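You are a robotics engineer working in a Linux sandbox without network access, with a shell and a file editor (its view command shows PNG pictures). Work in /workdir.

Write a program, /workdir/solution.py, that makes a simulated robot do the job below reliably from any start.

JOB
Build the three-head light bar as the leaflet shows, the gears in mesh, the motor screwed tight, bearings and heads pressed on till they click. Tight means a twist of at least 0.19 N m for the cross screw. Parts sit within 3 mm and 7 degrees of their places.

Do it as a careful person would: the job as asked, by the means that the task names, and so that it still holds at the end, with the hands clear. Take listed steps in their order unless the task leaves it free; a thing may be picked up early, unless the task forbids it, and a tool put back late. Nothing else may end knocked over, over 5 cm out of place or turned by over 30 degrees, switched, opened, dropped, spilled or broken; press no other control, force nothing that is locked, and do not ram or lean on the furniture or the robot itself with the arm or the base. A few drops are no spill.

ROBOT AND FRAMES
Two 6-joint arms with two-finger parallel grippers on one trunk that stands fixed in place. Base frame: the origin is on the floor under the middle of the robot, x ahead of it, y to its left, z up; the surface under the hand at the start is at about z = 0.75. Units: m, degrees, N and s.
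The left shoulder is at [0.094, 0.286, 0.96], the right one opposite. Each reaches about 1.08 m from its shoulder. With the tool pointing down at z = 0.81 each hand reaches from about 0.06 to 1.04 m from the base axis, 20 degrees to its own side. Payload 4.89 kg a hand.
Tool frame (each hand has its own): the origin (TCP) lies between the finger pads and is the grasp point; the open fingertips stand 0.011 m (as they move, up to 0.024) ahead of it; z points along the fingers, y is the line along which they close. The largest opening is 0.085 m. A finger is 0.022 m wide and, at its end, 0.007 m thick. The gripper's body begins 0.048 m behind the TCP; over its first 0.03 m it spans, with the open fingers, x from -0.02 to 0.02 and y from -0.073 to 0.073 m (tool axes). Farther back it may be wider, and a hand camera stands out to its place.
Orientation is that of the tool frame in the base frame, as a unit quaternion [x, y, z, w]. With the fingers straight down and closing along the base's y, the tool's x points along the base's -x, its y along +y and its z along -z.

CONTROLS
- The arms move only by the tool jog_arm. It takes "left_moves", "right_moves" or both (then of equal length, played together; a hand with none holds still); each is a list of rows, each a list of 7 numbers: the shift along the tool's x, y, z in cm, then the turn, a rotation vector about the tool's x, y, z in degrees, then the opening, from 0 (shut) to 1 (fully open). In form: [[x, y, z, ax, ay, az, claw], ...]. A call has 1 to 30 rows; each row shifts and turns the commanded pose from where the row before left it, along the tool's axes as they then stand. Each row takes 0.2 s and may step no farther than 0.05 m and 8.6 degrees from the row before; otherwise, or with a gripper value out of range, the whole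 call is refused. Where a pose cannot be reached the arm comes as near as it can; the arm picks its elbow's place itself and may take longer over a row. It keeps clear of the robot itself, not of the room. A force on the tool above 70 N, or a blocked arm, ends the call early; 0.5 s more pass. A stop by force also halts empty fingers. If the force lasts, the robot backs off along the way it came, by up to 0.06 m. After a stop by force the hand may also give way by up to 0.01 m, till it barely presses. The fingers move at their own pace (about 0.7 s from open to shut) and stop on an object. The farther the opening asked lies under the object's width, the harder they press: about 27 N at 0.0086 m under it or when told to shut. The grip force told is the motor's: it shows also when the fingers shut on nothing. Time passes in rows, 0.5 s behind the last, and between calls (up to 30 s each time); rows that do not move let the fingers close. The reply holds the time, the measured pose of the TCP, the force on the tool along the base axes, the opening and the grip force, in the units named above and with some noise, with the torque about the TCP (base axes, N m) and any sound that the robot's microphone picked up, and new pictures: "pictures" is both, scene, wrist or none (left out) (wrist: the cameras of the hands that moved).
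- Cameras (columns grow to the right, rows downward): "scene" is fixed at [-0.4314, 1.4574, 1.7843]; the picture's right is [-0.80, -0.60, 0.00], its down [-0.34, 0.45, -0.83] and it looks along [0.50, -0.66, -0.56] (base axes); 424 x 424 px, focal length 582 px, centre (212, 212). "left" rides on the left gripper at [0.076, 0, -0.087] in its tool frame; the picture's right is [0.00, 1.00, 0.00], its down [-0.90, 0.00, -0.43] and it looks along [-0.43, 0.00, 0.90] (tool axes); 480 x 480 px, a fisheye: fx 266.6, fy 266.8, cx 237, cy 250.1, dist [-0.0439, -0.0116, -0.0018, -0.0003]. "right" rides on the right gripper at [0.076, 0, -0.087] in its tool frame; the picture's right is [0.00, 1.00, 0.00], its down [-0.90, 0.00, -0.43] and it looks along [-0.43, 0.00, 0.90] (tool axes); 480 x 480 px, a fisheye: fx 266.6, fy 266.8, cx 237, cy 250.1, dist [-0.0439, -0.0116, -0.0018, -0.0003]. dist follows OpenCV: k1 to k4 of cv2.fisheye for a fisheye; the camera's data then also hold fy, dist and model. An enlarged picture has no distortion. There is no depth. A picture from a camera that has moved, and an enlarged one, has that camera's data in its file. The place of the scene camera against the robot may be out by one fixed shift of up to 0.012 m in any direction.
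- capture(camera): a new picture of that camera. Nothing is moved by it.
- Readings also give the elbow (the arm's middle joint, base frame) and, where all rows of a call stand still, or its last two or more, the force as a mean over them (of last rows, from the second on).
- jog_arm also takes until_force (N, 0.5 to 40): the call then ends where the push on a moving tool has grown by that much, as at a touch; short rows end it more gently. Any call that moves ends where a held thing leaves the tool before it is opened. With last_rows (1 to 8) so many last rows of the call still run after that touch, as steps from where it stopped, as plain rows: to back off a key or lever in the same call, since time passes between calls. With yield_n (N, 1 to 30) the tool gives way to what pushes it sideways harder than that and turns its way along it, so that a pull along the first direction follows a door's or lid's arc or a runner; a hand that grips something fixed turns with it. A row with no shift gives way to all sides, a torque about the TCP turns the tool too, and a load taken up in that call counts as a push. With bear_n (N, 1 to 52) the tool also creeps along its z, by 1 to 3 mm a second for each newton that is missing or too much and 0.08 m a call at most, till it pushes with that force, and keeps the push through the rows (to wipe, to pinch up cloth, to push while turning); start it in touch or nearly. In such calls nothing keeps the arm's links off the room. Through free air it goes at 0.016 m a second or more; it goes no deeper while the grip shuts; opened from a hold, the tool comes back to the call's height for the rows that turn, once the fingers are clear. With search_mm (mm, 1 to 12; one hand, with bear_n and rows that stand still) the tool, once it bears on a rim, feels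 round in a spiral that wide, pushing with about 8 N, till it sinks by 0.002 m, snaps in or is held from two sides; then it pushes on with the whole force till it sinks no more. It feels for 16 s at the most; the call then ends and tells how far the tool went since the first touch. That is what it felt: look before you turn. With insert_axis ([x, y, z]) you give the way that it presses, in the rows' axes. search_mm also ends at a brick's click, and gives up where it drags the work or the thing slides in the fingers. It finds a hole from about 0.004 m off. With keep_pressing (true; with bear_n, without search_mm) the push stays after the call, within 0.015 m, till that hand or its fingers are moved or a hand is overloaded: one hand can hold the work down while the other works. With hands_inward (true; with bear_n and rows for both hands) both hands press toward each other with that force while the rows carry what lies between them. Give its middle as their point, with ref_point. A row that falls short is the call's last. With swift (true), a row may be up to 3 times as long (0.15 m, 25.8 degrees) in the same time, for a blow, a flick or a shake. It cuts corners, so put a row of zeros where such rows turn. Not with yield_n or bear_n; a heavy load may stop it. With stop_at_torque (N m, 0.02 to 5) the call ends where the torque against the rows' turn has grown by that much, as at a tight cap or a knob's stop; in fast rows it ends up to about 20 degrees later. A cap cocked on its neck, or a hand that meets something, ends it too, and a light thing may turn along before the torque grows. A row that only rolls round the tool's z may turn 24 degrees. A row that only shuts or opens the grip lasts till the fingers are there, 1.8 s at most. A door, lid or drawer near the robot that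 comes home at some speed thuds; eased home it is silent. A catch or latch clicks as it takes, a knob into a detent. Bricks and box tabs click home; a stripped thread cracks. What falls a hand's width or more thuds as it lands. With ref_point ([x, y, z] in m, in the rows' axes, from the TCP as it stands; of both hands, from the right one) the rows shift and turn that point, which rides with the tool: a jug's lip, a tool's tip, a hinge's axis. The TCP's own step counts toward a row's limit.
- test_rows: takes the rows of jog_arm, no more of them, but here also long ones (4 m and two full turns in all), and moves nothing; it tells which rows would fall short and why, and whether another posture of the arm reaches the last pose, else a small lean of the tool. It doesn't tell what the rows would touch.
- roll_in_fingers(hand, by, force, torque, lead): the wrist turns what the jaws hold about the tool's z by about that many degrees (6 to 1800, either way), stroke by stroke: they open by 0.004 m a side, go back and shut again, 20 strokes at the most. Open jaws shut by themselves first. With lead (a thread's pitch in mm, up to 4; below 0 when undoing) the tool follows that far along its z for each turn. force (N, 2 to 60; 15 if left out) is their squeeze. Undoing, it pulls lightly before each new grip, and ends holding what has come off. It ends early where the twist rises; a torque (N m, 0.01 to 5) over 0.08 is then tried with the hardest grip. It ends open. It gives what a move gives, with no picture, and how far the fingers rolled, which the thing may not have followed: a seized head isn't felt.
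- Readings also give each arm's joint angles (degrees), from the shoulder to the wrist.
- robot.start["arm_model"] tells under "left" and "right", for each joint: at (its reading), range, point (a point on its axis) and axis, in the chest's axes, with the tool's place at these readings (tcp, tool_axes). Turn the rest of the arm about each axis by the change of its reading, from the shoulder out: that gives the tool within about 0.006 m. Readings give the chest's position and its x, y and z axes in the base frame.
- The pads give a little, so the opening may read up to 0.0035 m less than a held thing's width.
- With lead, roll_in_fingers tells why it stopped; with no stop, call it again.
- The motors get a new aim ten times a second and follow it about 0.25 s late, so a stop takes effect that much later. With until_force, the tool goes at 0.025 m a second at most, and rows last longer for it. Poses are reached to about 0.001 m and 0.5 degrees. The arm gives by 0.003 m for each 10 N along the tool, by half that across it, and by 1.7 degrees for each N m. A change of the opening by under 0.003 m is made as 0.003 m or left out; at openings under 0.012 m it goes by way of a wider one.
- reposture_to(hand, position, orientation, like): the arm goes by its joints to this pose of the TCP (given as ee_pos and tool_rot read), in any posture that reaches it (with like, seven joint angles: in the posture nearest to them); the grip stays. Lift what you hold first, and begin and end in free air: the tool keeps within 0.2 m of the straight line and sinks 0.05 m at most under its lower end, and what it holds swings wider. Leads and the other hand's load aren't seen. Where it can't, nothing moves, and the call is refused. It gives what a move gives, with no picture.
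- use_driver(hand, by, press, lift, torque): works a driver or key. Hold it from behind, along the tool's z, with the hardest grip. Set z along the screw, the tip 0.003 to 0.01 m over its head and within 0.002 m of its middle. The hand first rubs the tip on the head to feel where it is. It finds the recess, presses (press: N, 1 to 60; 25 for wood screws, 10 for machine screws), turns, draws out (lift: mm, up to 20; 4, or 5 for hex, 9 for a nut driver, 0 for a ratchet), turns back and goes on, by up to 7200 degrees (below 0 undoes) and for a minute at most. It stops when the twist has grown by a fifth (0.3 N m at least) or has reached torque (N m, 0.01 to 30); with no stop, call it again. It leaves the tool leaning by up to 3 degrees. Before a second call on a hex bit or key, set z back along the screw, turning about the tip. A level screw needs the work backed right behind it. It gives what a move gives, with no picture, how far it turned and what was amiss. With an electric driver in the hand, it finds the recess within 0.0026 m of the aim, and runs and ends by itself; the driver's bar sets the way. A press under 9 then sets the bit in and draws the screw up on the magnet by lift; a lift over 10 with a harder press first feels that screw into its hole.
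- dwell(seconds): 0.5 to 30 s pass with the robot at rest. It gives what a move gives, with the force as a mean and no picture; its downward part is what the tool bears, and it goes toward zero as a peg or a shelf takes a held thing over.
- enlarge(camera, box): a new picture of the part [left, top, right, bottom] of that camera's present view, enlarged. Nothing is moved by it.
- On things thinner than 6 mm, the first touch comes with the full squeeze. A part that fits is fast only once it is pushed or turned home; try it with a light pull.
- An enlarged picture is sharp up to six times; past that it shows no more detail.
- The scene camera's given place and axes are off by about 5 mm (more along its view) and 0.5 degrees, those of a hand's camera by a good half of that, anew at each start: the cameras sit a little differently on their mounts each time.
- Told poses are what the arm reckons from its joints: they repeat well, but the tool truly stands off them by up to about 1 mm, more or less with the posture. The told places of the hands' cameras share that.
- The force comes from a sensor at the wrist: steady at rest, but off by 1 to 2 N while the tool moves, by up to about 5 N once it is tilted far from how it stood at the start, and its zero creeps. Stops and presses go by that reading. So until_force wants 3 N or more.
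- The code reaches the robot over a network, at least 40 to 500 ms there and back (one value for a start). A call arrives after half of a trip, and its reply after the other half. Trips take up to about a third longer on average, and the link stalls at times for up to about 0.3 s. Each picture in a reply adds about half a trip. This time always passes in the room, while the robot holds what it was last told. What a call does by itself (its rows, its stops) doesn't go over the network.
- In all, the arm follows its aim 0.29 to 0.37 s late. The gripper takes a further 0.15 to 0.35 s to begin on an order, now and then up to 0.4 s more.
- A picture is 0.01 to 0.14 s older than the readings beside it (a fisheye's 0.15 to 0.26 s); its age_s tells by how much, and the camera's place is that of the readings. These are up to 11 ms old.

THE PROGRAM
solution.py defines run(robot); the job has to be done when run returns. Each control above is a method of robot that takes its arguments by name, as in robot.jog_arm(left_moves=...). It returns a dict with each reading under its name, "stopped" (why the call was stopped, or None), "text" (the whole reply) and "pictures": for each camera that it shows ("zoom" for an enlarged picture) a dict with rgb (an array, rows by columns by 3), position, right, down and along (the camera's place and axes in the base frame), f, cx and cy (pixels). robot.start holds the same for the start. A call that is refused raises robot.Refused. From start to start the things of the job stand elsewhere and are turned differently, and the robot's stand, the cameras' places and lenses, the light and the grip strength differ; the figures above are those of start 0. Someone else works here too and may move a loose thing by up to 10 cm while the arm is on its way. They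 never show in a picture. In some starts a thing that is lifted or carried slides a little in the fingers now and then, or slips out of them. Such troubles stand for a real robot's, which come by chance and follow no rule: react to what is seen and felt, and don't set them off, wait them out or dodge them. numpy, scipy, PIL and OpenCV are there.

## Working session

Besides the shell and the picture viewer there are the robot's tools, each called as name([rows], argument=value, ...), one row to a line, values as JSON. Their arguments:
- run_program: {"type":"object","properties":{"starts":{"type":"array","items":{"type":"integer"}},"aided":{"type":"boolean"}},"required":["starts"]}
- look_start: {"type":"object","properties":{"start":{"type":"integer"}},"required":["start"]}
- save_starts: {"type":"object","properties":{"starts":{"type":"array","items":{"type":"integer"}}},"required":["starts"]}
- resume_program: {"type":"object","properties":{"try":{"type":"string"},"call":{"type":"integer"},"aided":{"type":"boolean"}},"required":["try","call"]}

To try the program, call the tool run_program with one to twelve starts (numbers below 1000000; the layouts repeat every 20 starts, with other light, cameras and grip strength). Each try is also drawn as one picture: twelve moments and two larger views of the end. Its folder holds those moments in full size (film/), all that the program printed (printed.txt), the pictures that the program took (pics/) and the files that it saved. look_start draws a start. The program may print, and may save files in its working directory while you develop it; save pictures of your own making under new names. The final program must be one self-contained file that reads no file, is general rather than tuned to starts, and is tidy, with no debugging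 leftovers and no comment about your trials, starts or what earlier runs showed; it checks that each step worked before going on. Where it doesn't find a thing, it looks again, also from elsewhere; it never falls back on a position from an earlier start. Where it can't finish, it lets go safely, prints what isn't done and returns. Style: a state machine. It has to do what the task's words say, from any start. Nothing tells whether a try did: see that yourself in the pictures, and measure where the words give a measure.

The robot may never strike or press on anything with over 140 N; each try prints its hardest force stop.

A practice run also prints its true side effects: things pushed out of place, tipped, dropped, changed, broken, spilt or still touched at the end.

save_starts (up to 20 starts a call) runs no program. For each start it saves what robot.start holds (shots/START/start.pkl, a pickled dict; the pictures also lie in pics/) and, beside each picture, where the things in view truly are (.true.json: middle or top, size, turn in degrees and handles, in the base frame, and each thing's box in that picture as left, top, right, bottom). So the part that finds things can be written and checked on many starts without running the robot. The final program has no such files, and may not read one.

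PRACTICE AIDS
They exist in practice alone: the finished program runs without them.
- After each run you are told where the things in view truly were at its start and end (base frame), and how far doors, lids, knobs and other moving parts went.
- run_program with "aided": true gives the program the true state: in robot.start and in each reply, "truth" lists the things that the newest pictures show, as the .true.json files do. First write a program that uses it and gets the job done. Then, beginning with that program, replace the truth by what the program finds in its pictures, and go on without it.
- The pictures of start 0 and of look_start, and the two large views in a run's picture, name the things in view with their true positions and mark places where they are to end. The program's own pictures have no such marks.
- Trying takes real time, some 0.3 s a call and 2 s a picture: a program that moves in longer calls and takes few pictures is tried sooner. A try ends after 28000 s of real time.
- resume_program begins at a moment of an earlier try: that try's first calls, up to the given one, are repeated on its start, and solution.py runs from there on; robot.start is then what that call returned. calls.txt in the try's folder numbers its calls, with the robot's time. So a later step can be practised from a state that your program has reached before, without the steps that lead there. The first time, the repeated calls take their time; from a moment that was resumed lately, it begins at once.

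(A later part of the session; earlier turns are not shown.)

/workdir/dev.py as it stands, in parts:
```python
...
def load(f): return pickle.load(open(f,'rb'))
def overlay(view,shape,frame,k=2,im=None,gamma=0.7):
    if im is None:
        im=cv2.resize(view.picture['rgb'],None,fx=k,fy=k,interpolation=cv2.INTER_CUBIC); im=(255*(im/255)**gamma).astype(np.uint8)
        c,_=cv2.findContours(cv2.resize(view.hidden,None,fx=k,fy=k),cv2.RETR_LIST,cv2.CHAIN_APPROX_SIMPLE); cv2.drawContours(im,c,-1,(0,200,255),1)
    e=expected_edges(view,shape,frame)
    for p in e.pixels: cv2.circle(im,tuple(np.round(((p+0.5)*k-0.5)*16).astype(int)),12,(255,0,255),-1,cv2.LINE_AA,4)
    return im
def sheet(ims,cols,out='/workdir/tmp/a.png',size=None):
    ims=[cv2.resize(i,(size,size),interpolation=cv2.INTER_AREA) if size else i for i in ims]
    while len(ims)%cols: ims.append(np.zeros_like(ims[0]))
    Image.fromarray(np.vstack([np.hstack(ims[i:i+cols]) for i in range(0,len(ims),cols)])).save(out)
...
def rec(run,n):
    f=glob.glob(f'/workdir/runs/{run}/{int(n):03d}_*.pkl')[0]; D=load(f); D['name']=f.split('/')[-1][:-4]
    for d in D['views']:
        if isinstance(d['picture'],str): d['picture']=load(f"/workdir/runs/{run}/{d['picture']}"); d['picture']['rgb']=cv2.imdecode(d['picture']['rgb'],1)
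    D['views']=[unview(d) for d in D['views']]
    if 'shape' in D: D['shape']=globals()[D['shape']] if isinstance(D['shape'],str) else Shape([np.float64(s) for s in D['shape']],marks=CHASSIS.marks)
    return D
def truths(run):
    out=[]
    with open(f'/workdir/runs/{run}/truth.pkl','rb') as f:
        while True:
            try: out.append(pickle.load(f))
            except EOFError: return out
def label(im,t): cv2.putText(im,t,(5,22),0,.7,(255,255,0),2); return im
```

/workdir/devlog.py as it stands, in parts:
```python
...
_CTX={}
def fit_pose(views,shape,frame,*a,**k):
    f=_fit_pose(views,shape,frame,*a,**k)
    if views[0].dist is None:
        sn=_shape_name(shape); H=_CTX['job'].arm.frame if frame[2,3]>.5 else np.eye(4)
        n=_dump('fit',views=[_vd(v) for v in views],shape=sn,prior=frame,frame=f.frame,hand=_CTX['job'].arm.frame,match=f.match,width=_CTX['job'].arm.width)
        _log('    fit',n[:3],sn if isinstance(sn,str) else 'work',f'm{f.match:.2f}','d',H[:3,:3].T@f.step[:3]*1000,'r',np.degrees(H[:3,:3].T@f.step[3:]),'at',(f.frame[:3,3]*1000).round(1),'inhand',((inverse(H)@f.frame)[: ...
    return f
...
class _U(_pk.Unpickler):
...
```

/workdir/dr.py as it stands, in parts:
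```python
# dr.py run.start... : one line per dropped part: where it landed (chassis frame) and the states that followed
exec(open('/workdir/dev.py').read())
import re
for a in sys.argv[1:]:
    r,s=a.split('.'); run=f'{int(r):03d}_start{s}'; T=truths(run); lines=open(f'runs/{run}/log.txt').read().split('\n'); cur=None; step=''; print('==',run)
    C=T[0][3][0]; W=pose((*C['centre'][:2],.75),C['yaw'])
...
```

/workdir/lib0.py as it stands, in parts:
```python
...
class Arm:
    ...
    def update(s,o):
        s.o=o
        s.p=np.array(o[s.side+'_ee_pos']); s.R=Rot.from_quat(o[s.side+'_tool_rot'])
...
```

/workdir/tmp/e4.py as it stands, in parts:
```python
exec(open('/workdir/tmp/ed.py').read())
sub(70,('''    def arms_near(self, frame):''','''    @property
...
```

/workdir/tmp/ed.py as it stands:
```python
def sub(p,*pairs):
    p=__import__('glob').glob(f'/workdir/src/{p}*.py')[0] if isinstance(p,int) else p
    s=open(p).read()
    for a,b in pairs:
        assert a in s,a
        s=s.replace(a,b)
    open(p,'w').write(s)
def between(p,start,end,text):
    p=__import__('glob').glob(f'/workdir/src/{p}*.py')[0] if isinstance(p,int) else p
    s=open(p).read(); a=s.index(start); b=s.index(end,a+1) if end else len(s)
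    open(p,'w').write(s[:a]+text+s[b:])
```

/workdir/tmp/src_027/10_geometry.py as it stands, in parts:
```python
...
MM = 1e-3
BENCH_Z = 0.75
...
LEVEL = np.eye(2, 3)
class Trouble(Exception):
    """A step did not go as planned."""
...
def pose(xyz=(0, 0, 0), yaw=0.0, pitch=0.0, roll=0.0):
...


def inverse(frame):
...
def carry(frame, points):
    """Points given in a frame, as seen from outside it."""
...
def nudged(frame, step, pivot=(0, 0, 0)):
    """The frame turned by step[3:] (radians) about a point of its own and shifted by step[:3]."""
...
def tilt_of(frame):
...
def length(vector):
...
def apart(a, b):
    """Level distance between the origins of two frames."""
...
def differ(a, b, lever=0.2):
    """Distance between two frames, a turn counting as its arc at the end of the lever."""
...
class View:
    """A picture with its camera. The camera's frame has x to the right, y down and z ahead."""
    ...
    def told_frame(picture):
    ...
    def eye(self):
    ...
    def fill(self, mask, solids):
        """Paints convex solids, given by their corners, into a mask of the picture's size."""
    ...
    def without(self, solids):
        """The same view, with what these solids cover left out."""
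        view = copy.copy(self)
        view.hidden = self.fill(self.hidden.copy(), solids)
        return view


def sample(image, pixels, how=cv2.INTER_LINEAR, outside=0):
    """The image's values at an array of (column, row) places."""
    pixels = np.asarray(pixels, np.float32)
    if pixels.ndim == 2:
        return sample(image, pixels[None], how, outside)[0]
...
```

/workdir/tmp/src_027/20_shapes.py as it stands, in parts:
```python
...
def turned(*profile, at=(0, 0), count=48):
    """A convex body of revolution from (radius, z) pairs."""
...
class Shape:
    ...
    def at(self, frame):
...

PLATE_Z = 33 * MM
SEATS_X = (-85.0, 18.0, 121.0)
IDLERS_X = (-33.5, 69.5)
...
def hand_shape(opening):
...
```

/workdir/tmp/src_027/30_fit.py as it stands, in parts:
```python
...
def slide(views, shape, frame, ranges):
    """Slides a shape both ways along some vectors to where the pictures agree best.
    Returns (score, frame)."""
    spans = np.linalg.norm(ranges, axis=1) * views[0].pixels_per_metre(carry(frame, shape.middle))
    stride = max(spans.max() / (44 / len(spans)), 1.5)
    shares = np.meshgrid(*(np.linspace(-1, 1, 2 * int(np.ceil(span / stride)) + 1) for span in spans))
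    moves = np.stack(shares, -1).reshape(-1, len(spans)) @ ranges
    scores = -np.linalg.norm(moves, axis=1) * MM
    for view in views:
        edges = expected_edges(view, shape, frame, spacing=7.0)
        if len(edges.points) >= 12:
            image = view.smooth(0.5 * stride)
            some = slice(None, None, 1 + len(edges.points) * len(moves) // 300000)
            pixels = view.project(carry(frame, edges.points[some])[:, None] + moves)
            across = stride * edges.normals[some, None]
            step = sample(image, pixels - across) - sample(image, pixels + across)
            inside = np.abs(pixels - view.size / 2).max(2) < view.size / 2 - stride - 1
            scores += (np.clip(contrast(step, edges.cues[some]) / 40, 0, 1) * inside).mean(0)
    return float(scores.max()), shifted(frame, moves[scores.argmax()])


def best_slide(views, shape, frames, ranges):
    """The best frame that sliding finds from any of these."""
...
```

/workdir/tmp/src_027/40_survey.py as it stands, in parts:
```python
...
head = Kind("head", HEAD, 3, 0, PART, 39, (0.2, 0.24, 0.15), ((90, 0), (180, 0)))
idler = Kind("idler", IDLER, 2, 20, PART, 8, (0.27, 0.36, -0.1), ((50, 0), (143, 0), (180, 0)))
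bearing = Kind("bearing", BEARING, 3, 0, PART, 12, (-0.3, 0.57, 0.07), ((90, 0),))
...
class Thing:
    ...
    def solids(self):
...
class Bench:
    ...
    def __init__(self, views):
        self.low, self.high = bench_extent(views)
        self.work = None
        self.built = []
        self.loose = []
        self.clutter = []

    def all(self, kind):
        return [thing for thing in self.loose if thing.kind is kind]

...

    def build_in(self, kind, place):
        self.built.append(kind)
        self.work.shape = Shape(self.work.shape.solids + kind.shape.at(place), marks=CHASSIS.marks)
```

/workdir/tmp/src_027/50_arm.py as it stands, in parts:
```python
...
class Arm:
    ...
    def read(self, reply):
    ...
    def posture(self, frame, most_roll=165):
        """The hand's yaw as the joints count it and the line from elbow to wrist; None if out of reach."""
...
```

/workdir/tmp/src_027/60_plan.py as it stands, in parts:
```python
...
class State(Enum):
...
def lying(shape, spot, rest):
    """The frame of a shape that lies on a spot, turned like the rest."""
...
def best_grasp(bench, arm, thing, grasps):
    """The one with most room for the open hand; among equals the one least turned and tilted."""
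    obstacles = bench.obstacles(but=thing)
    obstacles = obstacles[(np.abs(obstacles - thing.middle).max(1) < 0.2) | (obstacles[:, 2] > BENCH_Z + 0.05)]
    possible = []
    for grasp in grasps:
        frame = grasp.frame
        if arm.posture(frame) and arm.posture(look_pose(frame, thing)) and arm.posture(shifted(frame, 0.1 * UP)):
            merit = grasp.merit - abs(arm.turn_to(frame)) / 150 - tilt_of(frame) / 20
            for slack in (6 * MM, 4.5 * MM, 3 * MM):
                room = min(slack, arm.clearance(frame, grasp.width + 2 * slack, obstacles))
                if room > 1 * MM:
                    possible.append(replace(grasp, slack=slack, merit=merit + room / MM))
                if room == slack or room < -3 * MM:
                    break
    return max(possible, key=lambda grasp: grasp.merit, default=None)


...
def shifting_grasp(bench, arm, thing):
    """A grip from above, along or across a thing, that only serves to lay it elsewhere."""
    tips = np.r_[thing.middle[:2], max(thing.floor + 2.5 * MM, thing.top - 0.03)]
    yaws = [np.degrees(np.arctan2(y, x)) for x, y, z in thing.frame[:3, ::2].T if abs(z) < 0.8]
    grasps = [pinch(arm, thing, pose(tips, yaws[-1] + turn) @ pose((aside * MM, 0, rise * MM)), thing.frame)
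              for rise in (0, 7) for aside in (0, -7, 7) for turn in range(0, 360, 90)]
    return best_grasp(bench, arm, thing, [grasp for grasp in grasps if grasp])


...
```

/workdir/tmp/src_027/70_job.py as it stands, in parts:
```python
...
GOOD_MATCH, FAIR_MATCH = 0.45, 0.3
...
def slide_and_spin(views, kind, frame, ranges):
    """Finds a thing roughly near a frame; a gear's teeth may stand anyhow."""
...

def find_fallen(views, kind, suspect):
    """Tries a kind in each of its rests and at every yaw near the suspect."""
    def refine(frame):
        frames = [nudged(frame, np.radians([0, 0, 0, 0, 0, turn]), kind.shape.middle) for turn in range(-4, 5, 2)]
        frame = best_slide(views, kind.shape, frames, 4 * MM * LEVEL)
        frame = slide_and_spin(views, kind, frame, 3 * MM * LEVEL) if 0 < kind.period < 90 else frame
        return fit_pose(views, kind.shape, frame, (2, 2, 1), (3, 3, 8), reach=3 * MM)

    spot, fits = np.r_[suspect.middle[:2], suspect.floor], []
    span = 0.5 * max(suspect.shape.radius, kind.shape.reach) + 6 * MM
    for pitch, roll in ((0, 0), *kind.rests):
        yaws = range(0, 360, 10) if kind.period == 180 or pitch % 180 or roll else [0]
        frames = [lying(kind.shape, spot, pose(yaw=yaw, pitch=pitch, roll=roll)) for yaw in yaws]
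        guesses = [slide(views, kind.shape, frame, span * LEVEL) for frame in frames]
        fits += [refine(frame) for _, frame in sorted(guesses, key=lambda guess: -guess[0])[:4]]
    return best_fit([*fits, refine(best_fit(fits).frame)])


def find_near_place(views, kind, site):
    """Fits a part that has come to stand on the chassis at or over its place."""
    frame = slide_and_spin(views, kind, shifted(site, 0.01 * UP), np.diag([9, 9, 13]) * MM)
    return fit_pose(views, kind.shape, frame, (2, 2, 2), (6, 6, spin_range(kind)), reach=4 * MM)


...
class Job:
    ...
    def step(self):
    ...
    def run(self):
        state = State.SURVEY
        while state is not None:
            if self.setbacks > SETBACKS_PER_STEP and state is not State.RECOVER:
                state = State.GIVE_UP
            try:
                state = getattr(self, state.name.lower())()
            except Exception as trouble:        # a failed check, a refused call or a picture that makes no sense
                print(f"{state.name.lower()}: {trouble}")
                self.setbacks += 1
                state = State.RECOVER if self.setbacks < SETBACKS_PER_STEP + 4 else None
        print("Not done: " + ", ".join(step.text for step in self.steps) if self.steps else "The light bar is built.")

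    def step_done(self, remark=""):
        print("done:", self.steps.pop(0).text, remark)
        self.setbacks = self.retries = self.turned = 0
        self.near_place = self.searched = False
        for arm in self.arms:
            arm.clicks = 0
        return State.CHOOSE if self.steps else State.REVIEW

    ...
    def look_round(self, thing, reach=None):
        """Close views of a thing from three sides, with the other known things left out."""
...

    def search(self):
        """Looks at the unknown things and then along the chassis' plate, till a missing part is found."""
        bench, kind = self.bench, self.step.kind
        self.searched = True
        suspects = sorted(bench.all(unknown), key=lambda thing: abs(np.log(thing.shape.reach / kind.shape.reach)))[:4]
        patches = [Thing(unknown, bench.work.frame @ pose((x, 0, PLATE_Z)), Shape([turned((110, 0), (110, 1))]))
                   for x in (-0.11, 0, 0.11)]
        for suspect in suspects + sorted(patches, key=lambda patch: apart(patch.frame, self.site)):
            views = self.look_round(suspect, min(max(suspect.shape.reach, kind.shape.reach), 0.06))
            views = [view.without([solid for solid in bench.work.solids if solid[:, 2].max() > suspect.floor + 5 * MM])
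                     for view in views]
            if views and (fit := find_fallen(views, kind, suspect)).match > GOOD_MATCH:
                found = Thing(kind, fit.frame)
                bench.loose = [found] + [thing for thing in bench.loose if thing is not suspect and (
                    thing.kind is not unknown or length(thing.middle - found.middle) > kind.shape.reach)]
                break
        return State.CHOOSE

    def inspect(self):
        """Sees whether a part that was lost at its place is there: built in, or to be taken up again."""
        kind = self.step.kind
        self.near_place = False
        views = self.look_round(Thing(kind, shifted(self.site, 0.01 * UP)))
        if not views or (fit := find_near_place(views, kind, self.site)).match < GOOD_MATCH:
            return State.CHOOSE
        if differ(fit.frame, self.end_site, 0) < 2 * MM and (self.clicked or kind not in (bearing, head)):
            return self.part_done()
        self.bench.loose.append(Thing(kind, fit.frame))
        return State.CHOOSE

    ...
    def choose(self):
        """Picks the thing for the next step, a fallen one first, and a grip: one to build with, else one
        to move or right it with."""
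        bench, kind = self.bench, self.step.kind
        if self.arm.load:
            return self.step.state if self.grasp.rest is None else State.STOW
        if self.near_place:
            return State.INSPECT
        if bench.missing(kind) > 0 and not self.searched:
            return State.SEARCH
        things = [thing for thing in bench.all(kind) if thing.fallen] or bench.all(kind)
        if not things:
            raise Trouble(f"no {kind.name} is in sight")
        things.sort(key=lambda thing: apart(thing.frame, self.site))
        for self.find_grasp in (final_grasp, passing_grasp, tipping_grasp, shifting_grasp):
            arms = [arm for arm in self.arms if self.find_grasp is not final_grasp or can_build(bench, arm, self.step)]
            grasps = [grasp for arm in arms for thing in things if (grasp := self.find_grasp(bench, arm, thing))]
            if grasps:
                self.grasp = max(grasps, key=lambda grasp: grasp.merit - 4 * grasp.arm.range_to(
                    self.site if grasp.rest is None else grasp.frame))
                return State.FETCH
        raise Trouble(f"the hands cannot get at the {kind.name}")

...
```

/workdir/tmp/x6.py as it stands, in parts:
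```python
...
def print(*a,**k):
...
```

```bash
cd /workdir && ls runs | tr '\n' ' ' | cut -c1-3000; echo; L=$(ls -d runs/02[1348]_* | sed -E 's#runs/0([0-9]+)_start#\1.#'); python3 dr.py $L 2>&1 | cut -c1-260 | grep -v '^==' ; python3 dr.py 27.45 27.46 27.47 27.48 | cut -c1-330
```

```text
002_start0 003_start0 004_start0 005_start0 006_start0 006_start1 006_start2 006_start3 006_start4 006_start5 006_start6 006_start7 006_start8 006_start9 007_start0 008_start0 009_start0 010_start0 011_start0 012_start0 013_start0 014_start0 015_start10 016_start10 016_start11 016_start12 016_start13 017_start12 018_start14 018_start15 018_start16 018_start17 018_start18 018_start19 018_start20 018_start21 019_start0 019_start19 019_start2 019_start21 020_start0 020_start19 020_start2 020_start5 021_start0 021_start19 021_start2 021_start23 021_start24 021_start26 021_start27 021_start5 022_start28 022_start29 022_start3 022_start30 022_start31 022_start32 022_start33 022_start34 022_start5 023_start28 023_start29 023_start30 023_start31 023_start32 023_start33 023_start34 023_start5 024_start0 024_start35 024_start36 024_start37 024_start38 024_start39 024_start40 024_start41 024_start42 024_start43 024_start44 024_start5 025_start38 026_start38 027_start45 027_start46 027_start47 027_start48 028_start49 028_start50 028_start52 028_start61 

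647 end block 1: | surv fetc:fin<226 .63> OK
66 bearing 1: bearing[-434  -75    6] tilt180 | surv fetc:fin<007 .99> OK
161 bearing 3: bearing[100  -4  42] tilt13 | surv insp<019 .19> sear<024 .74> fetc:tip<025 .66> set_ fetc:fin<026 .18> sear<028 .95> fetc:tip<032 .95> set_ fetc:fin<033 .99> !the measured one! surv fetc:fin<035 .99> OK
117 bearing 1: bearing[-189    6   12] tilt146 | surv insp<009 .10> fetc:fin<010 .93> OK
115 bearing 3: bearing[-377  -63    6] tilt0 | surv fetc:fin<017 .99> OK
279 motor 1: e motor[-159 -120   22] tilt0 | surv fetc:fin<057 .81> OK
661 end block 1: | surv fetc:fin<221 .97> OK
540 head 1: am head[ -5 218  20] tilt0 am head[370  60  20] tilt0 | !as it should! surv insp<207 .13> fetc:fin<208 .90> OK
== 027_start45
68 bearing 1: bearing[-123   65    6] tilt0 | surv insp<007 .13> fetc:fin<008 .99> OK
152 bearing 2: | surv insp<015 .15> fetc:fin<016 .99> OK
229 bearing 3: bearing[107  16  42] tilt165 | surv insp<023 .21> sear<028 .81> fetc:tip !it fell short! surv sear<036 .80> fetc:tip !it fell short! surv sear<042 .83> fetc:tip !it fell short! surv sear<049 .81> fetc:tip !it fell short! FAIL
481 spindle 1: spindle[-128    0   67] tilt20 | surv insp<054 .06> sear<056 .96> fetc:fin<065 .95> OK
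584 idler 1: er gear[-118  -67   26] tilt58 | surv sear<087 .85> fetc:shi<088 .00> set_ fetc:tip<089 .14> sear !finds no way! surv fetc:fin<091 .98> OK
710 idler 2: er gear[ 10 -91  25] tilt90 d block[  38 -118   18] tilt0 | surv insp<098 .05> sear<109 .17> !is in sight! surv sear<145 .18> !is in sight! surv sear<193 .16> !is in sight! surv sear<255 .18> !is in sight! FAIL
1045 sleeve 1:  sleeve[-249 -122    8] tilt90 | surv insp<281 .17> sear<283 .94> fetc:shi<288 .96> set_ fetc:tip<289 .88> set_ fetc:fin<290 .99> OK
1152 sleeve 2:  sleeve[ 49 -93   8] tilt90 | surv sear<299 .89> fetc:shi<303 .97> !beside the sleeve! surv sear<307 .60> fetc:shi<311 .97> set_ fetc:tip<312 .98> set_ fetc:fin<313 .99> OK
1307 motor 1: e motor[-207  -49   22] tilt0 | surv insp<320 .19> fetc:fin<321 .67> OK
1384 screw 1: | surv insp<328 .38> sear<330 .72> fetc:shi<336 .68> !missed the screw! surv insp<338 .35> sear<345 .77> fetc:shi<346 .78> !missed the screw! surv insp<348 .41> sear<350 .73> fetc:shi<356 .68> set_ fetc:tip<357 .69> set_ fetc:fin<358 .76> OK
1612 screw 2: | surv insp<365 .21> sear<372 .57> fetc:shi<373 .59> set_ fetc:tip<374 .79> set_ fetc:fin<375 .76> OK
1743 head 2: | surv sear<388 .56> fetc:shi<394 .77> set_ fetc:shi<395 .56> set_ fetc:tip<396 .79> set_ fetc:fin<397 .91> OK
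1863 end block 1: d block[-118  147   10] tilt90 | surv fetc:fin<404 .97> OK
== 027_start46
66 bearing 1: | surv fetc:fin<007 .99> OK
140 bearing 2: bearing[-239  -85    6] tilt0 | surv fetc:fin<014 .98> OK
218 bearing 3: bearing[-17 -32  39] tilt0 | surv sear<027 .87> fetc:fin<033 .89> OK
309 spindle 1: spindle[-180  135   35] tilt23 | surv fetc:fin<040 .86> OK
428 spindle 2: spindle[-40  46  68] tilt0 | surv insp<060 .08> sear<061 .86> fetc:fin<071 .93> OK
532 idler 1: er gear[-145 -105   10] tilt0 | surv fetc:fin<083 .99> OK
602 idler 2: er gear[ -30 -105   14] tilt142 | surv insp<090 .07> fetc:fin<091 .15> sear<097 .72> fetc:shi<103 .98> !missed the idler! surv sear<106 .18> !is in sight! surv sear<152 .15> !is in sight! FAIL
856 sleeve 1:  sleeve[-36 -62  13] tilt0 | surv insp<197 .16> fetc:fin<198 .99> OK
990 sleeve 2:  sleeve[-131  -85   13] tilt0 | surv insp<209 .17> fetc:fin<210 .98> OK
1065 motor 1: e motor[-240  -25   22] tilt0 | surv fetc:fin<217 .73> OK
1135 screw 1: | surv fetc:fin<224 .74> OK
1264 screw 2: | surv fetc:fin<241 .77> OK
1404 end block 1: d block[-29 151  10] tilt90 | surv sear<271 .76> fetc:tip<280 .55> set_ fetc:tip<281 .98> set_ !the measured one! surv fetc:fin<283 .82> OK
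1544 end block 2: d block[251  39  18] tilt180 | surv insp<290 .21> fetc:fin<291 .69> fetc:tip<292 .97> set_ fetc:tip<293 .57> set_ fetc:fin<294 .97> OK
== 027_start47
66 bearing 1: bearing[216 -19   6] tilt180 | surv fetc:fin<007 .99> OK
141 bearing 2: bearing[18 -1 40] tilt0 | surv insp<014 .72> fetc:fin<015 .94> OK
222 bearing 3: bearing[211 -18   6] tilt180 | surv insp<022 .10> fetc:fin<023 .97> OK
302 spindle 1: spindle[-39 -98  21] tilt114 | surv insp<030 .05> sear<036 .68> fetc:tip<041 .47> set_ fetc:fin<042 .92> OK
398 spindle 2: spindle[  46 -104   21] tilt114 | surv insp<049 .05> sear<056 .73> fetc:tip<060 .66> set_ fetc:fin<061 .41> OK
490 spindle 3: spindle[219   7  34] tilt20 | surv insp<068 .06> fetc:fin<069 .17> sear<071 .84> fetc:fin<080 .68> OK
573 idler 1: er gear[  1 102  12] tilt166 | surv insp<087 .06> fetc:fin<088 .29> sear<098 .93> fetc:tip<100 .98> set_ fetc:tip<101 .70> set_ fetc:tip<102 .19> sear<113 .96> fetc:fin<114 .98> OK
736 idler 2: er gear[  58 -105   10] tilt0 | surv insp<123 .06> fetc:fin<124 .98> OK
812 sleeve 1:  sleeve[27 81 13] tilt0 | surv fetc:fin<131 .99> OK
877 sleeve 2:  sleeve[-105   43   46] tilt0 | surv insp<138 .15> sear<142 .16> !is in sight! surv sear<162 .15> !is in sight! surv sear<179 .18> !is in sight! surv sear<201 .14> !is in sight! FAIL
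1206 head 2: d block[-278  -28   10] tilt90 am head[-295  -99   30] tilt141 | surv sear<223 .15> fetc:fin<250 .87> OK
1686 end block 1: d block[-293  -33   18] tilt0 | surv fetc:fin<421 .81> OK
1760 end block 2: d block[215 -30  14] tilt96 | surv insp<428 .17> sear<445 .41> !is in sight! surv sear<531 .26> !is in sight! surv sear<617 .32> !is in sight! surv sear<703 .35> !is in sight! FAIL
== 027_start48
68 bearing 1: bearing[ 9 80  6] tilt0 | surv insp<007 .12> fetc:fin<008 .91> OK
146 bearing 2: bearing[13 41 39] tilt0 | surv insp<015 .06> sear<016 .89> fetc:fin<022 .92> OK
230 bearing 3: bearing[107  29  39] tilt180 | surv insp<029 .14> sear<035 .91> fetc:fin<036 .89> OK
315 spindle 1: spindle[-161  116   21] tilt114 | surv insp<043 .06> sear<050 .71> fetc:tip<054 .89> set_ fetc:fin<055 .89> OK
430 spindle 3: spindle[-299   41   21] tilt114 | surv sear<072 .68> fetc:tip<077 .62> set_ fetc:fin<078 .88> OK
517 idler 1: er gear[-143   10   43] tilt0 | surv insp<085 .06> sear<097 .93> fetc:fin<108 .88> OK
606 idler 2: er gear[-50 -80  10] tilt0 | surv insp<115 .04> fetc:fin<116 .89> OK
683 sleeve 1:  sleeve[-210   44    8] tilt90 | surv sear<124 .72> fetc:tip<129 .88> set_ fetc:fin<130 .99> OK
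766 sleeve 2:  sleeve[-76 -17  66] tilt0 | surv insp<137 .16> sear<142 .11> !is in sight! surv sear<160 .13> !is in sight! surv sear<178 .26> !is in sight! surv sear<200 .27> !is in sight! FAIL
1112 head 3: am head[230 -39  20] tilt0 | surv insp<226 .06> fetc:fin<227 .87> OK
1197 end block 1: d block[-162 -131   10] tilt90 | surv insp<234 .19> sear<243 .97> fetc:tip<252 .50> set_ fetc:tip<253 .98> set_ fetc:fin<254 .97> fetc:tip<255 .98> set_ fetc:tip<256 .54> set_ fetc:fin<257 .97> OK
1334 end block 2: d block[197  36  18] tilt0 | surv insp<264 .18> fetc:pas<265 .53> set_ fetc:fin<266 .97> OK
```

```bash
cd /workdir && cat > tmp/t60.py <<'EOF'
# collects every search view-set of the given runs with the job state before it -> tmp/cases.pkl
exec(open('/workdir/dev.py').read())
import re,os
cases=[]
for run in ['027_start45','027_start46','027_start47','027_start48','023_start32']:
    T=truths(run); cur=None; last=None
    for l in open(f'runs/{run}/log.txt'):
        m=re.match(r'\[(\d+) t\d+\] ([A-Z_]+) (.*?) cpu',l)
        if m: cur=(int(m[1]),m[3]) if m[2]=='SEARCH' else None; k=-1; last=None
        elif cur and (f:=re.match(r'\[(\d+) t\d+\] +fit (\d+) \w+ m([\d.]+)',l)):
            if f[1]!=last: k+=1; last=f[1]; cases.append(dict(run=run,call=cur[0],step=cur[1],k=k,n=int(f[2]),old=0))
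            cases[-1]['old']=max(cases[-1]['old'],float(f[3]))
pickle.dump(cases,open('tmp/cases.pkl','wb'))
for i,c in enumerate(cases): print(f"{i}:{c['run'][-2:]}/{c['call']}/{c['step'].replace(' ','')[-8:]}/k{c['k']}/{c['old']}",end=' ')
EOF
python3 tmp/t60.py; cat > tmp/t61.py <<'EOF'
exec(open('/workdir/dev.py').read())
import cProfile,pstats
D=rec('027_start47',223)
pr=cProfile.Profile(); pr.enable()
f=find_fallen(D['views'],head,Thing(unknown,pose((.57,.02,.75)),Shape([turned((110,0),(110,1))])))
pr.disable(); pstats.Stats(pr).sort_stats('cumtime').print_stats(14)
EOF
python3 tmp/t61.py | cut -c1-130 | tail -22
```

```text
0:45/275/bearing3/k0/0.81 1:45/324/bearing3/k0/0.8 2:45/372/bearing3/k0/0.83 3:45/421/bearing3/k0/0.81 4:45/529/spindle1/k0/0.96 5:45/623/idler1/k0/0.85 6:45/758/idler2/k0/0.17 7:45/758/idler2/k1/0.16 8:45/758/idler2/k2/0.01 9:45/758/idler2/k3/0.01 10:45/826/idler2/k0/0.18 11:45/826/idler2/k1/0.18 12:45/826/idler2/k2/0.01 13:45/826/idler2/k3/0.02 14:45/895/idler2/k0/0.16 15:45/895/idler2/k1/0.15 16:45/895/idler2/k2/0.02 17:45/895/idler2/k3/0.06 18:45/964/idler2/k0/0.17 19:45/964/idler2/k1/0.18 20:45/964/idler2/k2/0 21:45/964/idler2/k3/0 22:45/1092/sleeve1/k0/0.94 23:45/1192/sleeve2/k0/0.89 24:45/1245/sleeve2/k0/0.6 25:45/1430/screw1/k0/0.72 26:45/1489/screw1/k0/0.77 27:45/1547/screw1/k0/0.73 28:45/1659/screw2/k0/0.57 29:45/1783/head2/k0/0.56 30:46/257/bearing3/k0/0 31:46/257/bearing3/k1/0.87 32:46/413/spindle2/k0/0.78 33:46/475/spindle2/k0/0.86 34:46/650/idler2/k0/0.72 35:46/706/idler2/k0/0.18 36:46/706/idler2/k1/0.02 37:46/706/idler2/k2/0.01 38:46/706/idler2/k3/0.05 39:46/775/idler2/k0/0.15 40:46/775/idler2/k1/0.02 41:46/775/idler2/k2/0 42:46/775/idler2/k3/0.05 43:46/1236/screw2/k0/0.67 44:46/1443/ndblock1/k0/0.76 45:47/349/spindle1/k0/0.68 46:47/445/spindle2/k0/0.73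 47:47/539/spindle3/k0/0.84 48:47/622/idler1/k0/0.93 49:47/654/idler1/k0/0.96 50:47/925/sleeve2/k0/0.16 51:47/925/sleeve2/k1/0 52:47/925/sleeve2/k2/0 53:47/985/sleeve2/k0/0.15 54:47/985/sleeve2/k1/0 55:47/985/sleeve2/k2/0 56:47/1046/sleeve2/k0/0.18 57:47/1046/sleeve2/k1/0.08 58:47/1046/sleeve2/k2/0 59:47/1107/sleeve2/k0/0.14 60:47/1107/sleeve2/k1/0 61:47/1107/sleeve2/k2/0 62:47/1246/head2/k0/0.15 63:47/1246/head2/k1/0.01 64:47/1246/head2/k2/0.09 65:47/1246/head2/k3/0.11 66:47/1304/head3/k0/0.16 67:47/1304/head3/k1/0.01 68:47/1304/head3/k2/0.02 69:47/1304/head3/k3/0.07 70:47/1370/head3/k0/0.17 71:47/1370/head3/k1/0 72:47/1370/head3/k2/0.01 73:47/1370/head3/k3/0.11 74:47/1438/head3/k0/0.17 75:47/1438/head3/k1/0.02 76:47/1438/head3/k2/0.12 77:47/1438/head3/k3/0.13 78:47/1506/head3/k0/0.16 79:47/1506/head3/k1/0 80:47/1506/head3/k2/0.1 81:47/1506/head3/k3/0.1 82:47/1574/head3/k0/0.15 83:47/1574/head3/k1/0 84:47/1574/head3/k2/0.09 85:47/1574/head3/k3/0.05 86:47/1642/ndblock1/k0/0.79 87:47/1807/ndblock2/k0/0.41 88:47/1807/ndblock2/k1/0.21 89:47/1807/ndblock2/k2/0.23 90:47/1807/ndblock2/k3/0.07 91:47/1807/ndblock2/k4/0.25 92:47/1882/ndblock2/k0/0.26 93:47/1882/ndblock2/k1/0.17 94:47/1882/ndblock2/k2/0.16 95:47/1882/ndblock2/k3/0.07 96:47/1882/ndblock2/k4/0.26 97:47/1957/ndblock2/k0/0.32 98:47/1957/ndblock2/k1/0.17 99:47/1957/ndblock2/k2/0.12 100:47/1957/ndblock2/k3/0.07 101:47/1957/ndblock2/k4/0.25 102:47/2032/ndblock2/k0/0.35 103:47/2032/ndblock2/k1/0.16 104:47/2032/ndblock2/k2/0.07 105:47/2032/ndblock2/k3/0.08 106:47/2032/ndblock2/k4/0.28 107:48/193/bearing2/k0/0.89 108:48/278/bearing3/k0/0.91 109:48/362/spindle1/k0/0.71 110:48/470/spindle3/k0/0.68 111:48/564/idler1/k0/0.02 112:48/564/idler1/k1/0.93 113:48/723/sleeve1/k0/0.72 114:48/813/sleeve2/k0/0.11 115:48/813/sleeve2/k1/0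 116:48/813/sleeve2/k2/0 117:48/872/sleeve2/k0/0.13 118:48/872/sleeve2/k1/0 119:48/872/sleeve2/k2/0 120:48/932/sleeve2/k0/0.26 121:48/932/sleeve2/k1/0 122:48/932/sleeve2/k2/0 123:48/992/sleeve2/k0/0.27 124:48/992/sleeve2/k1/0 125:48/992/sleeve2/k2/0 126:48/1244/ndblock1/k0/0.97 127:32/208/bearing3/k0/0.74 128:32/231/bearing3/k0/0.95 129:32/510/ew1tight/k0/0.04 130:32/510/ew1tight/k1/0.03 131:32/510/ew1tight/k2/0.07          295934 function calls (293411 primitive calls) in 4.144 seconds

   Ordered by: cumulative time
   List reduced from 199 to 14 due to restriction <14>

   ncalls  tottime  percall  cumtime  percall filename:lineno(function)
        1    0.027    0.027    4.143    4.143 /workdir/src/70_job.py:42(find_fallen)
       73    0.478    0.007    3.843    0.053 /workdir/src/30_fit.py:83(slide)
    12721    1.093    0.000    1.093    0.000 {method 'reduce' of 'numpy.ufunc' objects}
        7    0.000    0.000    0.983    0.140 /workdir/src/70_job.py:44(refine)
     4749    0.852    0.000    0.854    0.000 /workdir/src/10_geometry.py:127(project)
     1267    0.002    0.000    0.749    0.001 {method 'max' of 'numpy.ndarray' objects}
  252/217    0.000    0.000    0.714    0.003 {built-in method builtins.max}
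        7    0.000    0.000    0.714    0.102 /workdir/src/30_fit.py:104(best_slide)
       42    0.002    0.000    0.713    0.017 /workdir/src/30_fit.py:106(<genexpr>)
      240    0.001    0.000    0.545    0.002 /workdir/src/10_geometry.py:121(smooth)
      366    0.031    0.000    0.537    0.001 /workdir/src/30_fit.py:63(contrast)
      240    0.503    0.002    0.503    0.002 {GaussianBlur}
      345    0.059    0.000    0.498    0.001 /workdir/src/30_fit.py:31(expected_edges)
```

```bash
cd /workdir && cat > tmp/e1.py <<'EOF'
exec(open('/workdir/tmp/ed.py').read())
sub(10,('''        view.hidden = self.fill(self.hidden.copy(), solids)
        return view
''','''        view.hidden = self.fill(self.hidden.copy(), solids)
        return view

    def blanked(self):
        """The same view, with what is left out painted over so that it shows no edges."""
        mask = cv2.dilate(self.hidden, np.ones((5, 5), np.uint8))
        return View({**self.picture, "rgb": cv2.inpaint(self.picture["rgb"], mask, 3, cv2.INPAINT_TELEA)}, self.frame)
'''))
sub(20,('PLATE_Z = 33 * MM\n','FLANGE_Z, PLATE_Z, GEARS_Z = 7 * MM, 33 * MM, 53 * MM\n'))
sub(40,('((50, 0), (143, 0), (180, 0)))','((50, 0), (143, 0), (180, 0), (90, 0)))'),
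('''        self.clutter = []

''','''        self.clutter = []
        self.failed_grips = []      # frames of the hand, not to be tried again

'''),
('''    def build_in(self''','''    def identify(self, suspect, thing):
        """Puts a thing in the place of the unknown ones that it explains. What it leaves of the suspect stays."""
        rest = [corner for corner in suspect.solids[0] if length((corner - thing.middle)[:2]) > 2 * thing.shape.reach]
        if suspect in self.loose:
            self.loose.remove(suspect)
            if len(rest) >= 12:
                middle = np.r_[np.mean(rest, axis=0)[:2], BENCH_Z]
                self.loose.append(Thing(unknown, pose(middle), Shape([rest - middle])))
        self.loose = [thing] + [other for other in self.loose
                                if other.kind is not unknown or length(other.middle - thing.middle) > thing.shape.reach]

    def build_in(self'''))
sub(60,('''        frame = grasp.frame
        if arm.posture(frame) and''','''        frame = grasp.frame
        if any(differ(frame, failed, 0.03) < 8 * MM for failed in bench.failed_grips):
            continue
        if arm.posture(frame) and'''),
('''              for rise in (0, 7) for aside in (0, -7, 7) for turn in range(0, 360, 90)]''',
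'''              for rise in (0, 7) for aside in (0, -7, 7) for turn in range(0, 360, 90)
              if tips[2] + rise * MM < thing.top - 6 * MM]'''))
between(70,'def find_fallen','def find_near_place','''def leanings(kind):
    """The (pitch, roll) of ways in which a fallen thing may lean on another."""
    angles = range(15, min(max(map(max, kind.rests)) + 1, 180), 15)
    ways = [(angle, 0) for angle in angles]
    if kind.period == 180:
        ways += [(0, angle) for angle in angles] + [(angle, 90) for angle in (-30, -15, 15, 30)]
    return [way for way in ways if way not in kind.rests]


def find_fallen(views, kind, spot, span):
    """Tries a kind standing, lying and leaning, at every yaw, on a floor within the span round a spot."""
    shape, blanked = kind.shape, [view.blanked() for view in views]

    def guesses(ways, count):
        frames = [lying(shape, spot, pose(yaw=yaw, pitch=pitch, roll=roll)) for pitch, roll in ways
                  for yaw in (range(0, 360, 10) if kind.period == 180 or pitch % 180 or roll else [0])]
        found = sorted((slide(blanked, shape, frame, span * LEVEL) for frame in frames), key=lambda guess: -guess[0])
        return [frame for _, frame in found[:count]]

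    def refine(frame):
        frames = [nudged(frame, np.radians([0, 0, 0, 0, 0, turn]), shape.middle) for turn in range(-4, 5, 2)]
        frame = best_slide(views, shape, frames, 4 * MM * LEVEL)
        frame = slide_and_spin(views, kind, frame, 3 * MM * LEVEL) if 0 < kind.period < 90 else frame
        return fit_pose(views, shape, frame, (2, 2, 1), (3, 3, 8), reach=3 * MM)

    def rock(frame):
        frames = [nudged(frame, np.radians([0, 0, 0, *tilt, 0]), shape.middle)
                  for tilt in itertools.product((0, -5, 5), repeat=2)]
        return refine(best_slide(views, shape, frames, 5 * MM * np.eye(3)))

    def evidence(fit):
        return fit.match + 0.1 * slide(views, shape, fit.frame, 0.5 * MM * LEVEL)[0]

    frames = [frame for rest in ((0, 0), *kind.rests) for frame in guesses([rest], 4)] + guesses(leanings(kind), 6)
    fits = sorted(map(refine, frames), key=evidence)[-3:]
    return max(fits + [rock(fit.frame) for fit in fits], key=evidence)


''')
between(70,'    def search(self)','    def inspect(self)','''    def search(self):
        """Looks at the unknown things and then along the chassis, till a missing part is found."""
        bench, kind = self.bench, self.step.kind
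        self.searched = True
        suspects = sorted(bench.all(unknown), key=lambda thing: abs(np.log(thing.shape.reach / kind.shape.reach)))[:4]
        patches = [Thing(unknown, bench.work.frame @ pose((x, 0, PLATE_Z)), Shape([turned((64, 0), (64, 1))]))
                   for x in (-0.12, 0, 0.12)]
        for suspect in suspects + sorted(patches, key=lambda patch: apart(patch.frame, self.site)):
            reach = max(suspect.shape.radius, kind.shape.reach)
            views = self.look_round(suspect, min(reach, 0.08))
            for floor in np.add(BENCH_Z, (PLATE_Z, GEARS_Z, FLANGE_Z)) if suspect in patches else [suspect.floor]:
                higher = [solid for solid in bench.work.solids if solid[:, 2].max() > floor + 5 * MM]
                spot, span = np.r_[suspect.middle[:2], floor], reach - kind.shape.reach / 2 + 6 * MM
                fit = views and find_fallen([view.without(higher) for view in views], kind, spot, span)
                if fit and fit.match > GOOD_MATCH:
                    bench.identify(suspect, Thing(kind, fit.frame))
                    return State.CHOOSE
        return State.CHOOSE

''')
sub(70,('''                self.setbacks += 1
                state = State.RECOVER if''','''                self.setbacks += 1
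                if state is State.FETCH:
                    self.bench.failed_grips.append(self.grasp.frame)
                state = State.RECOVER if'''),
('''        self.near_place = self.searched = False
        for arm''','''        self.near_place = self.searched = False
        self.bench.failed_grips.clear()
        for arm'''),
('''        raise Trouble(f"the hands cannot get at the {kind.name}")''','''        if bench.failed_grips:
            bench.failed_grips.clear()
            return State.CHOOSE
        if not self.searched:
            things[0].kind = unknown
            return State.SEARCH
        raise Trouble(f"the hands cannot get at the {kind.name}")'''))
EOF
python3 tmp/e1.py && cat > tmp/t62.py <<'EOF'
# replays stored searches (case numbers with k0) with the present code
exec(open('/workdir/dev.py').read()); import os,builtins; os.chdir('/workdir/tmp')
_keep={n:globals()[n] for n in('fit_pose','fit_edges')}; _search=Job.search
exec(open('/workdir/devlog.py').read()); globals().update(_keep); print=builtins.print
_CTX['robot']=None; cases=load('cases.pkl'); _ff=find_fallen; out=[]; ims=[]
class Done(Exception): pass
def find_fallen(views,kind,spot,span):
    f=_ff(views,kind,spot,span); out.append((f,views,spot[2])); return f
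for i in map(int,sys.argv[2:]):
    c=cases[i]; job=_U(open(f"/workdir/runs/{c['run']}/state_{c['call']:04d}_search.pkl",'rb')).load(); job.bench.failed_grips=[]
    sets=[x for x in cases if (x['run'],x['call'])==(c['run'],c['call'])][:int(os.environ.get('N',1))+c['k']]; out.clear(); t0=time.time()
    def look(thing,reach=None):
        if not sets: raise Done
        x=sets.pop(0); vs=[]
        if x['k']<c['k']: return []
        known=[s for o in job.bench.loose if o.kind is not unknown for s in o.solids]
        for v in rec(x['run'],x['n'])['views']:
            arm=min(job.arms,key=lambda a:differ(View.told_frame(v.picture)@a.mount_error,v.frame))
            vs.append(View(v.picture,v.frame).without(hand_shape(.085).at(View.told_frame(v.picture)@inverse(arm.mount))[:-2]).without(known))
        return vs
    job.look_round=look
    try: _search(job)
    except Done: pass
    k=job.step.kind; W=inverse(job.bench.work.frame)
    print(i,c['step'],'old',c['old'],'|',*(f"z{(z-.75)*1000:.0f} m{f.match:.2f}"+(f" t{tilt_of(f.frame):.0f} {(carry(W@f.frame,k.shape.middle)*1000).round().astype(int)}" if f.match>.33 else '')+';' for f,_,z in out),f'{time.time()-t0:.0f}s',[round(u.shape.reach*1000) for u in job.bench.all(unknown)],flush=True)
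    f,views,_=max(out,key=lambda o:o[0].match); ims+=[label(overlay(v,k.shape,f.frame),f'{i} {f.match:.2f}') for v in views]
sheet(ims,6,out=f'/workdir/tmp/{sys.argv[1]}.png',size=320)
EOF
export OMP_NUM_THREADS=1 OPENBLAS_NUM_THREADS=1; python3 tmp/t62.py a 0 127 6 35 50 & python3 tmp/t62.py b 114 62 66 87 ; wait
```

```text
0 bearing 3 old 0.81 | z33 m0.89 t16 [107  15  42]; 13s []
127 bearing 3 old 0.74 | z33 m0.92 t13 [100  -4  42]; 12s []
114 sleeve 2 old 0.11 | z33 m0.22; z53 m0.94 t0 [-75 -17  68]; 32s []
62 head 2 old 0.15 | z0 m0.56 t140 [-295  -97   30]; 39s [35]
6 idler 2 old 0.17 | z0 m0.76 t90 [ 10 -92  26]; 72s []
66 head 3 old 0.16 | z0 m0.52 t140 [-295  -97   30]; 39s [35]
35 idler 2 old 0.18 | z0 m0.75 t91 [ -26 -107   26]; 74s []
50 sleeve 2 old 0.16 | z33 m0.94 t0 [-105   44   47]; 15s []
87 end block 2 old 0.41 | z0 m0.96 t96 [215 -30  15]; 100s [30]
```

```bash
cd /workdir && export OMP_NUM_THREADS=1 OPENBLAS_NUM_THREADS=1; cat > tmp/t61.py <<'EOF'
exec(open('/workdir/dev.py').read())
import cProfile,pstats
for n,run,k in ((109,'027_start45',idler),(445,'027_start47',block)):
    D=rec(run,n); spot=np.r_[D['frame'][:2,3],.75]
    pr=cProfile.Profile(); pr.enable()
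    for yaw in range(0,360,10): slide(D['views'],k.shape,lying(k.shape,spot,pose(yaw=yaw,pitch=30)),.035*LEVEL)
    pr.disable(); pstats.Stats(pr).sort_stats('tottime').print_stats(8)
EOF
python3 tmp/t61.py | cut -c1-130 | grep -v '^$'
```

```text
         319361 function calls (314825 primitive calls) in 5.965 seconds
   Ordered by: internal time
   List reduced from 134 to 8 due to restriction <8>
   ncalls  tottime  percall  cumtime  percall filename:lineno(function)
     9684    1.553    0.000    1.553    0.000 {method 'reduce' of 'numpy.ufunc' objects}
     8964    1.250    0.000    1.256    0.000 /workdir/src/10_geometry.py:127(project)
     4752    0.867    0.000    0.867    0.000 {remap}
       36    0.696    0.019    5.950    0.165 /workdir/src/30_fit.py:83(slide)
      108    0.559    0.005    0.559    0.005 {GaussianBlur}
      108    0.217    0.002    0.217    0.002 {built-in method numpy._core._multiarray_umath.c_einsum}
     2268    0.117    0.000    0.371    0.000 /workdir/src/30_fit.py:15(loop_edges)
      108    0.072    0.001    0.722    0.007 /workdir/src/30_fit.py:31(expected_edges)
         32617 function calls (32401 primitive calls) in 2.803 seconds
   Ordered by: internal time
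   List reduced from 134 to 8 due to restriction <8>
   ncalls  tottime  percall  cumtime  percall filename:lineno(function)
      936    0.837    0.001    0.837    0.001 {method 'reduce' of 'numpy.ufunc' objects}
      540    0.648    0.001    0.649    0.001 /workdir/src/10_geometry.py:127(project)
       36    0.359    0.010    2.789    0.077 /workdir/src/30_fit.py:83(slide)
      432    0.301    0.001    0.301    0.001 {remap}
      108    0.283    0.003    0.283    0.003 {GaussianBlur}
      108    0.119    0.001    0.119    0.001 {built-in method numpy._core._multiarray_umath.c_einsum}
     1620    0.027    0.000    0.027    0.000 {built-in method numpy.asarray}
      504    0.027    0.000    0.027    0.000 {method 'astype' of 'numpy.ndarray' objects}
```

View /workdir/tmp/b.png

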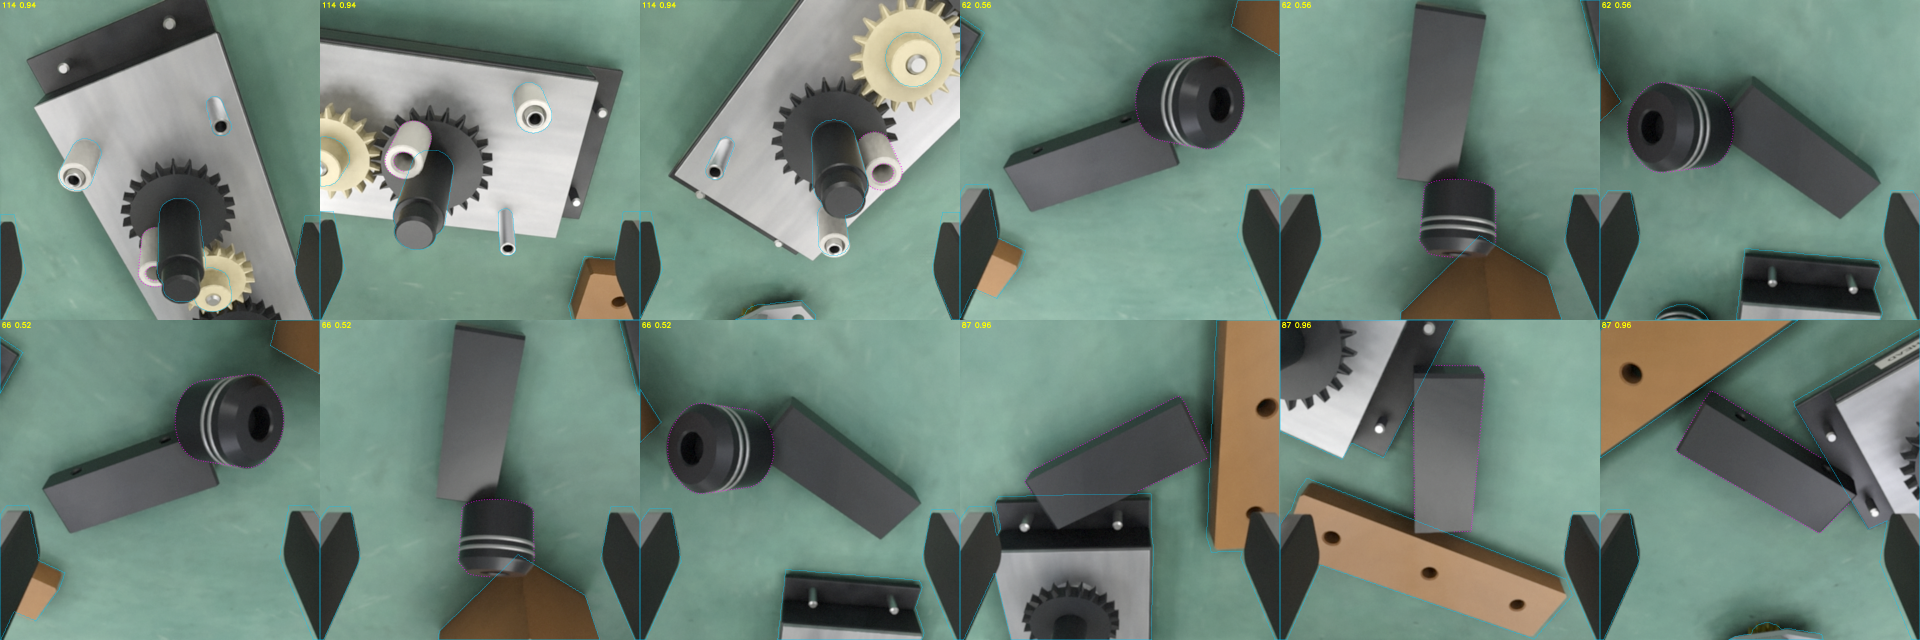

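```bash
cd /workdir && export OMP_NUM_THREADS=1 OPENBLAS_NUM_THREADS=1; cat > tmp/e2.py <<'EOF'
exec(open('/workdir/tmp/ed.py').read())
sub(30,('inside = np.abs(pixels - view.size / 2).max(2) < view.size / 2 - stride - 1',
        'inside = np.maximum(*np.abs(pixels - view.size / 2).T).T < view.size / 2 - stride - 1'))
sub(70,('def guesses(ways, count):','def guesses(ways, yaw_step, count):'),('range(0, 360, 10) if kind.period == 180 or','range(0, 360, yaw_step) if kind.period == 180 or'),
('''    frames = [frame for rest in ((0, 0), *kind.rests) for frame in guesses([rest], 4)] + guesses(leanings(kind), 6)
    fits = sorted(map(refine, frames), key=evidence)[-3:]''','''    frames = [frame for rest in ((0, 0), *kind.rests) for frame in guesses([rest], 10, 4)]
    fits = sorted(map(refine, frames + guesses(leanings(kind), 20, 6)), key=evidence)[-3:]'''),
('''        if not things:
            raise''','''        if not things:
            self.setbacks += 2
            raise'''))
sub('/workdir/tmp/t62.py',("    job.look_round=look\n","    job.look_round=look\n    if os.environ.get('KIND'): job.step.kind=globals()[os.environ['KIND']]\n"))
EOF
python3 tmp/e2.py; python3 tmp/t62.py a 0 1 127 128 4 5 22 23 24 25 26 27 28 29 31 32 33 43 & python3 tmp/t62.py b 62 87 34 44 45 47 48 49 107 108 110 112 113 126; wait
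```

```text
0 bearing 3 old 0.81 | z33 m0.89 t16 [107  15  42]; 9s []
1 bearing 3 old 0.8 | z33 m0.87 t15 [107  15  42]; 7s []
62 head 2 old 0.15 | z0 m0.56 t140 [-295  -97   30]; 23s [35]
127 bearing 3 old 0.74 | z33 m0.92 t13 [100  -4  42]; 7s []
128 bearing 3 old 0.95 | z0 m0.96 t90 [  29 -127   14]; 15s []
87 end block 2 old 0.41 | z0 m0.96 t96 [215 -30  15]; 51s [30]
4 spindle 1 old 0.96 | z33 m0.96 t20 [-127    1   67]; 36s []
5 idler 1 old 0.85 | z0 m0.87 t58 [-119  -66   26]; 47s []
34 idler 2 old 0.72 | z0 m0.72 t143 [ -30 -105   15]; 53s []
22 sleeve 1 old 0.94 | z0 m0.97 t89 [-249 -122    8]; 15s [28]
23 sleeve 2 old 0.89 | z0 m0.93 t91 [ 49 -93   9]; 15s [27]
24 sleeve 2 old 0.6 | z0 m0.68 t86 [ 49 -94   9]; 15s [26]
44 end block 1 old 0.76 | z0 m0.76 t90 [-29 151  11]; 50s [30]
25 screw 1 old 0.72 | z0 m0.75 t78 [-173  -65    5]; 22s [24]
45 spindle 1 old 0.68 | z0 m0.69 t114 [-39 -98  21]; 30s []
26 screw 1 old 0.77 | z0 m0.70 t78 [-175  -64    4]; 20s [25]
27 screw 1 old 0.73 | z0 m0.73 t78 [-177  -63    4]; 20s [27]
47 spindle 3 old 0.84 | z0 m0.84 t21 [219   6  34]; 28s []
28 screw 2 old 0.57 | z0 m0.62 t76 [-194 -127    4]; 23s [27]
29 head 2 old 0.56 | z0 m0.56 t90 [312  77  22]; 24s [24]
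48 idler 1 old 0.93 | z0 m0.93 t166 [  1 102  12]; 46s []
31 bearing 3 old 0.87 | z33 m0.87 t0 [-17 -32  39]; 7s []
32 spindle 2 old 0.78 | z0 m0.80 t23 [-179  135   35]; 29s []
49 idler 1 old 0.96 | z0 m0.96 t0 [ 74 134  10]; 44s []
107 bearing 2 old 0.89 | z33 m0.89 t0 [14 41 39]; 6s []
108 bearing 3 old 0.91 | z33 m0.91 t1 [107  29  39]; 6s []
33 spindle 2 old 0.86 | z33 m0.86 t1 [-40  45  68]; 32s []
43 screw 2 old 0.67 | z0 m0.67 t78 [ 63 -76   4]; 20s [29]
110 spindle 3 old 0.68 | z0 m0.68 t114 [-299   41   22]; 29s []
112 idler 1 old 0.93 | z33 m0.93 t0 [-143    9   44]; 34s []
113 sleeve 1 old 0.72 | z0 m0.81 t88 [-210   44    9]; 11s []
126 end block 1 old 0.97 | z0 m0.97 t90 [-163 -131   10]; 40s []
```

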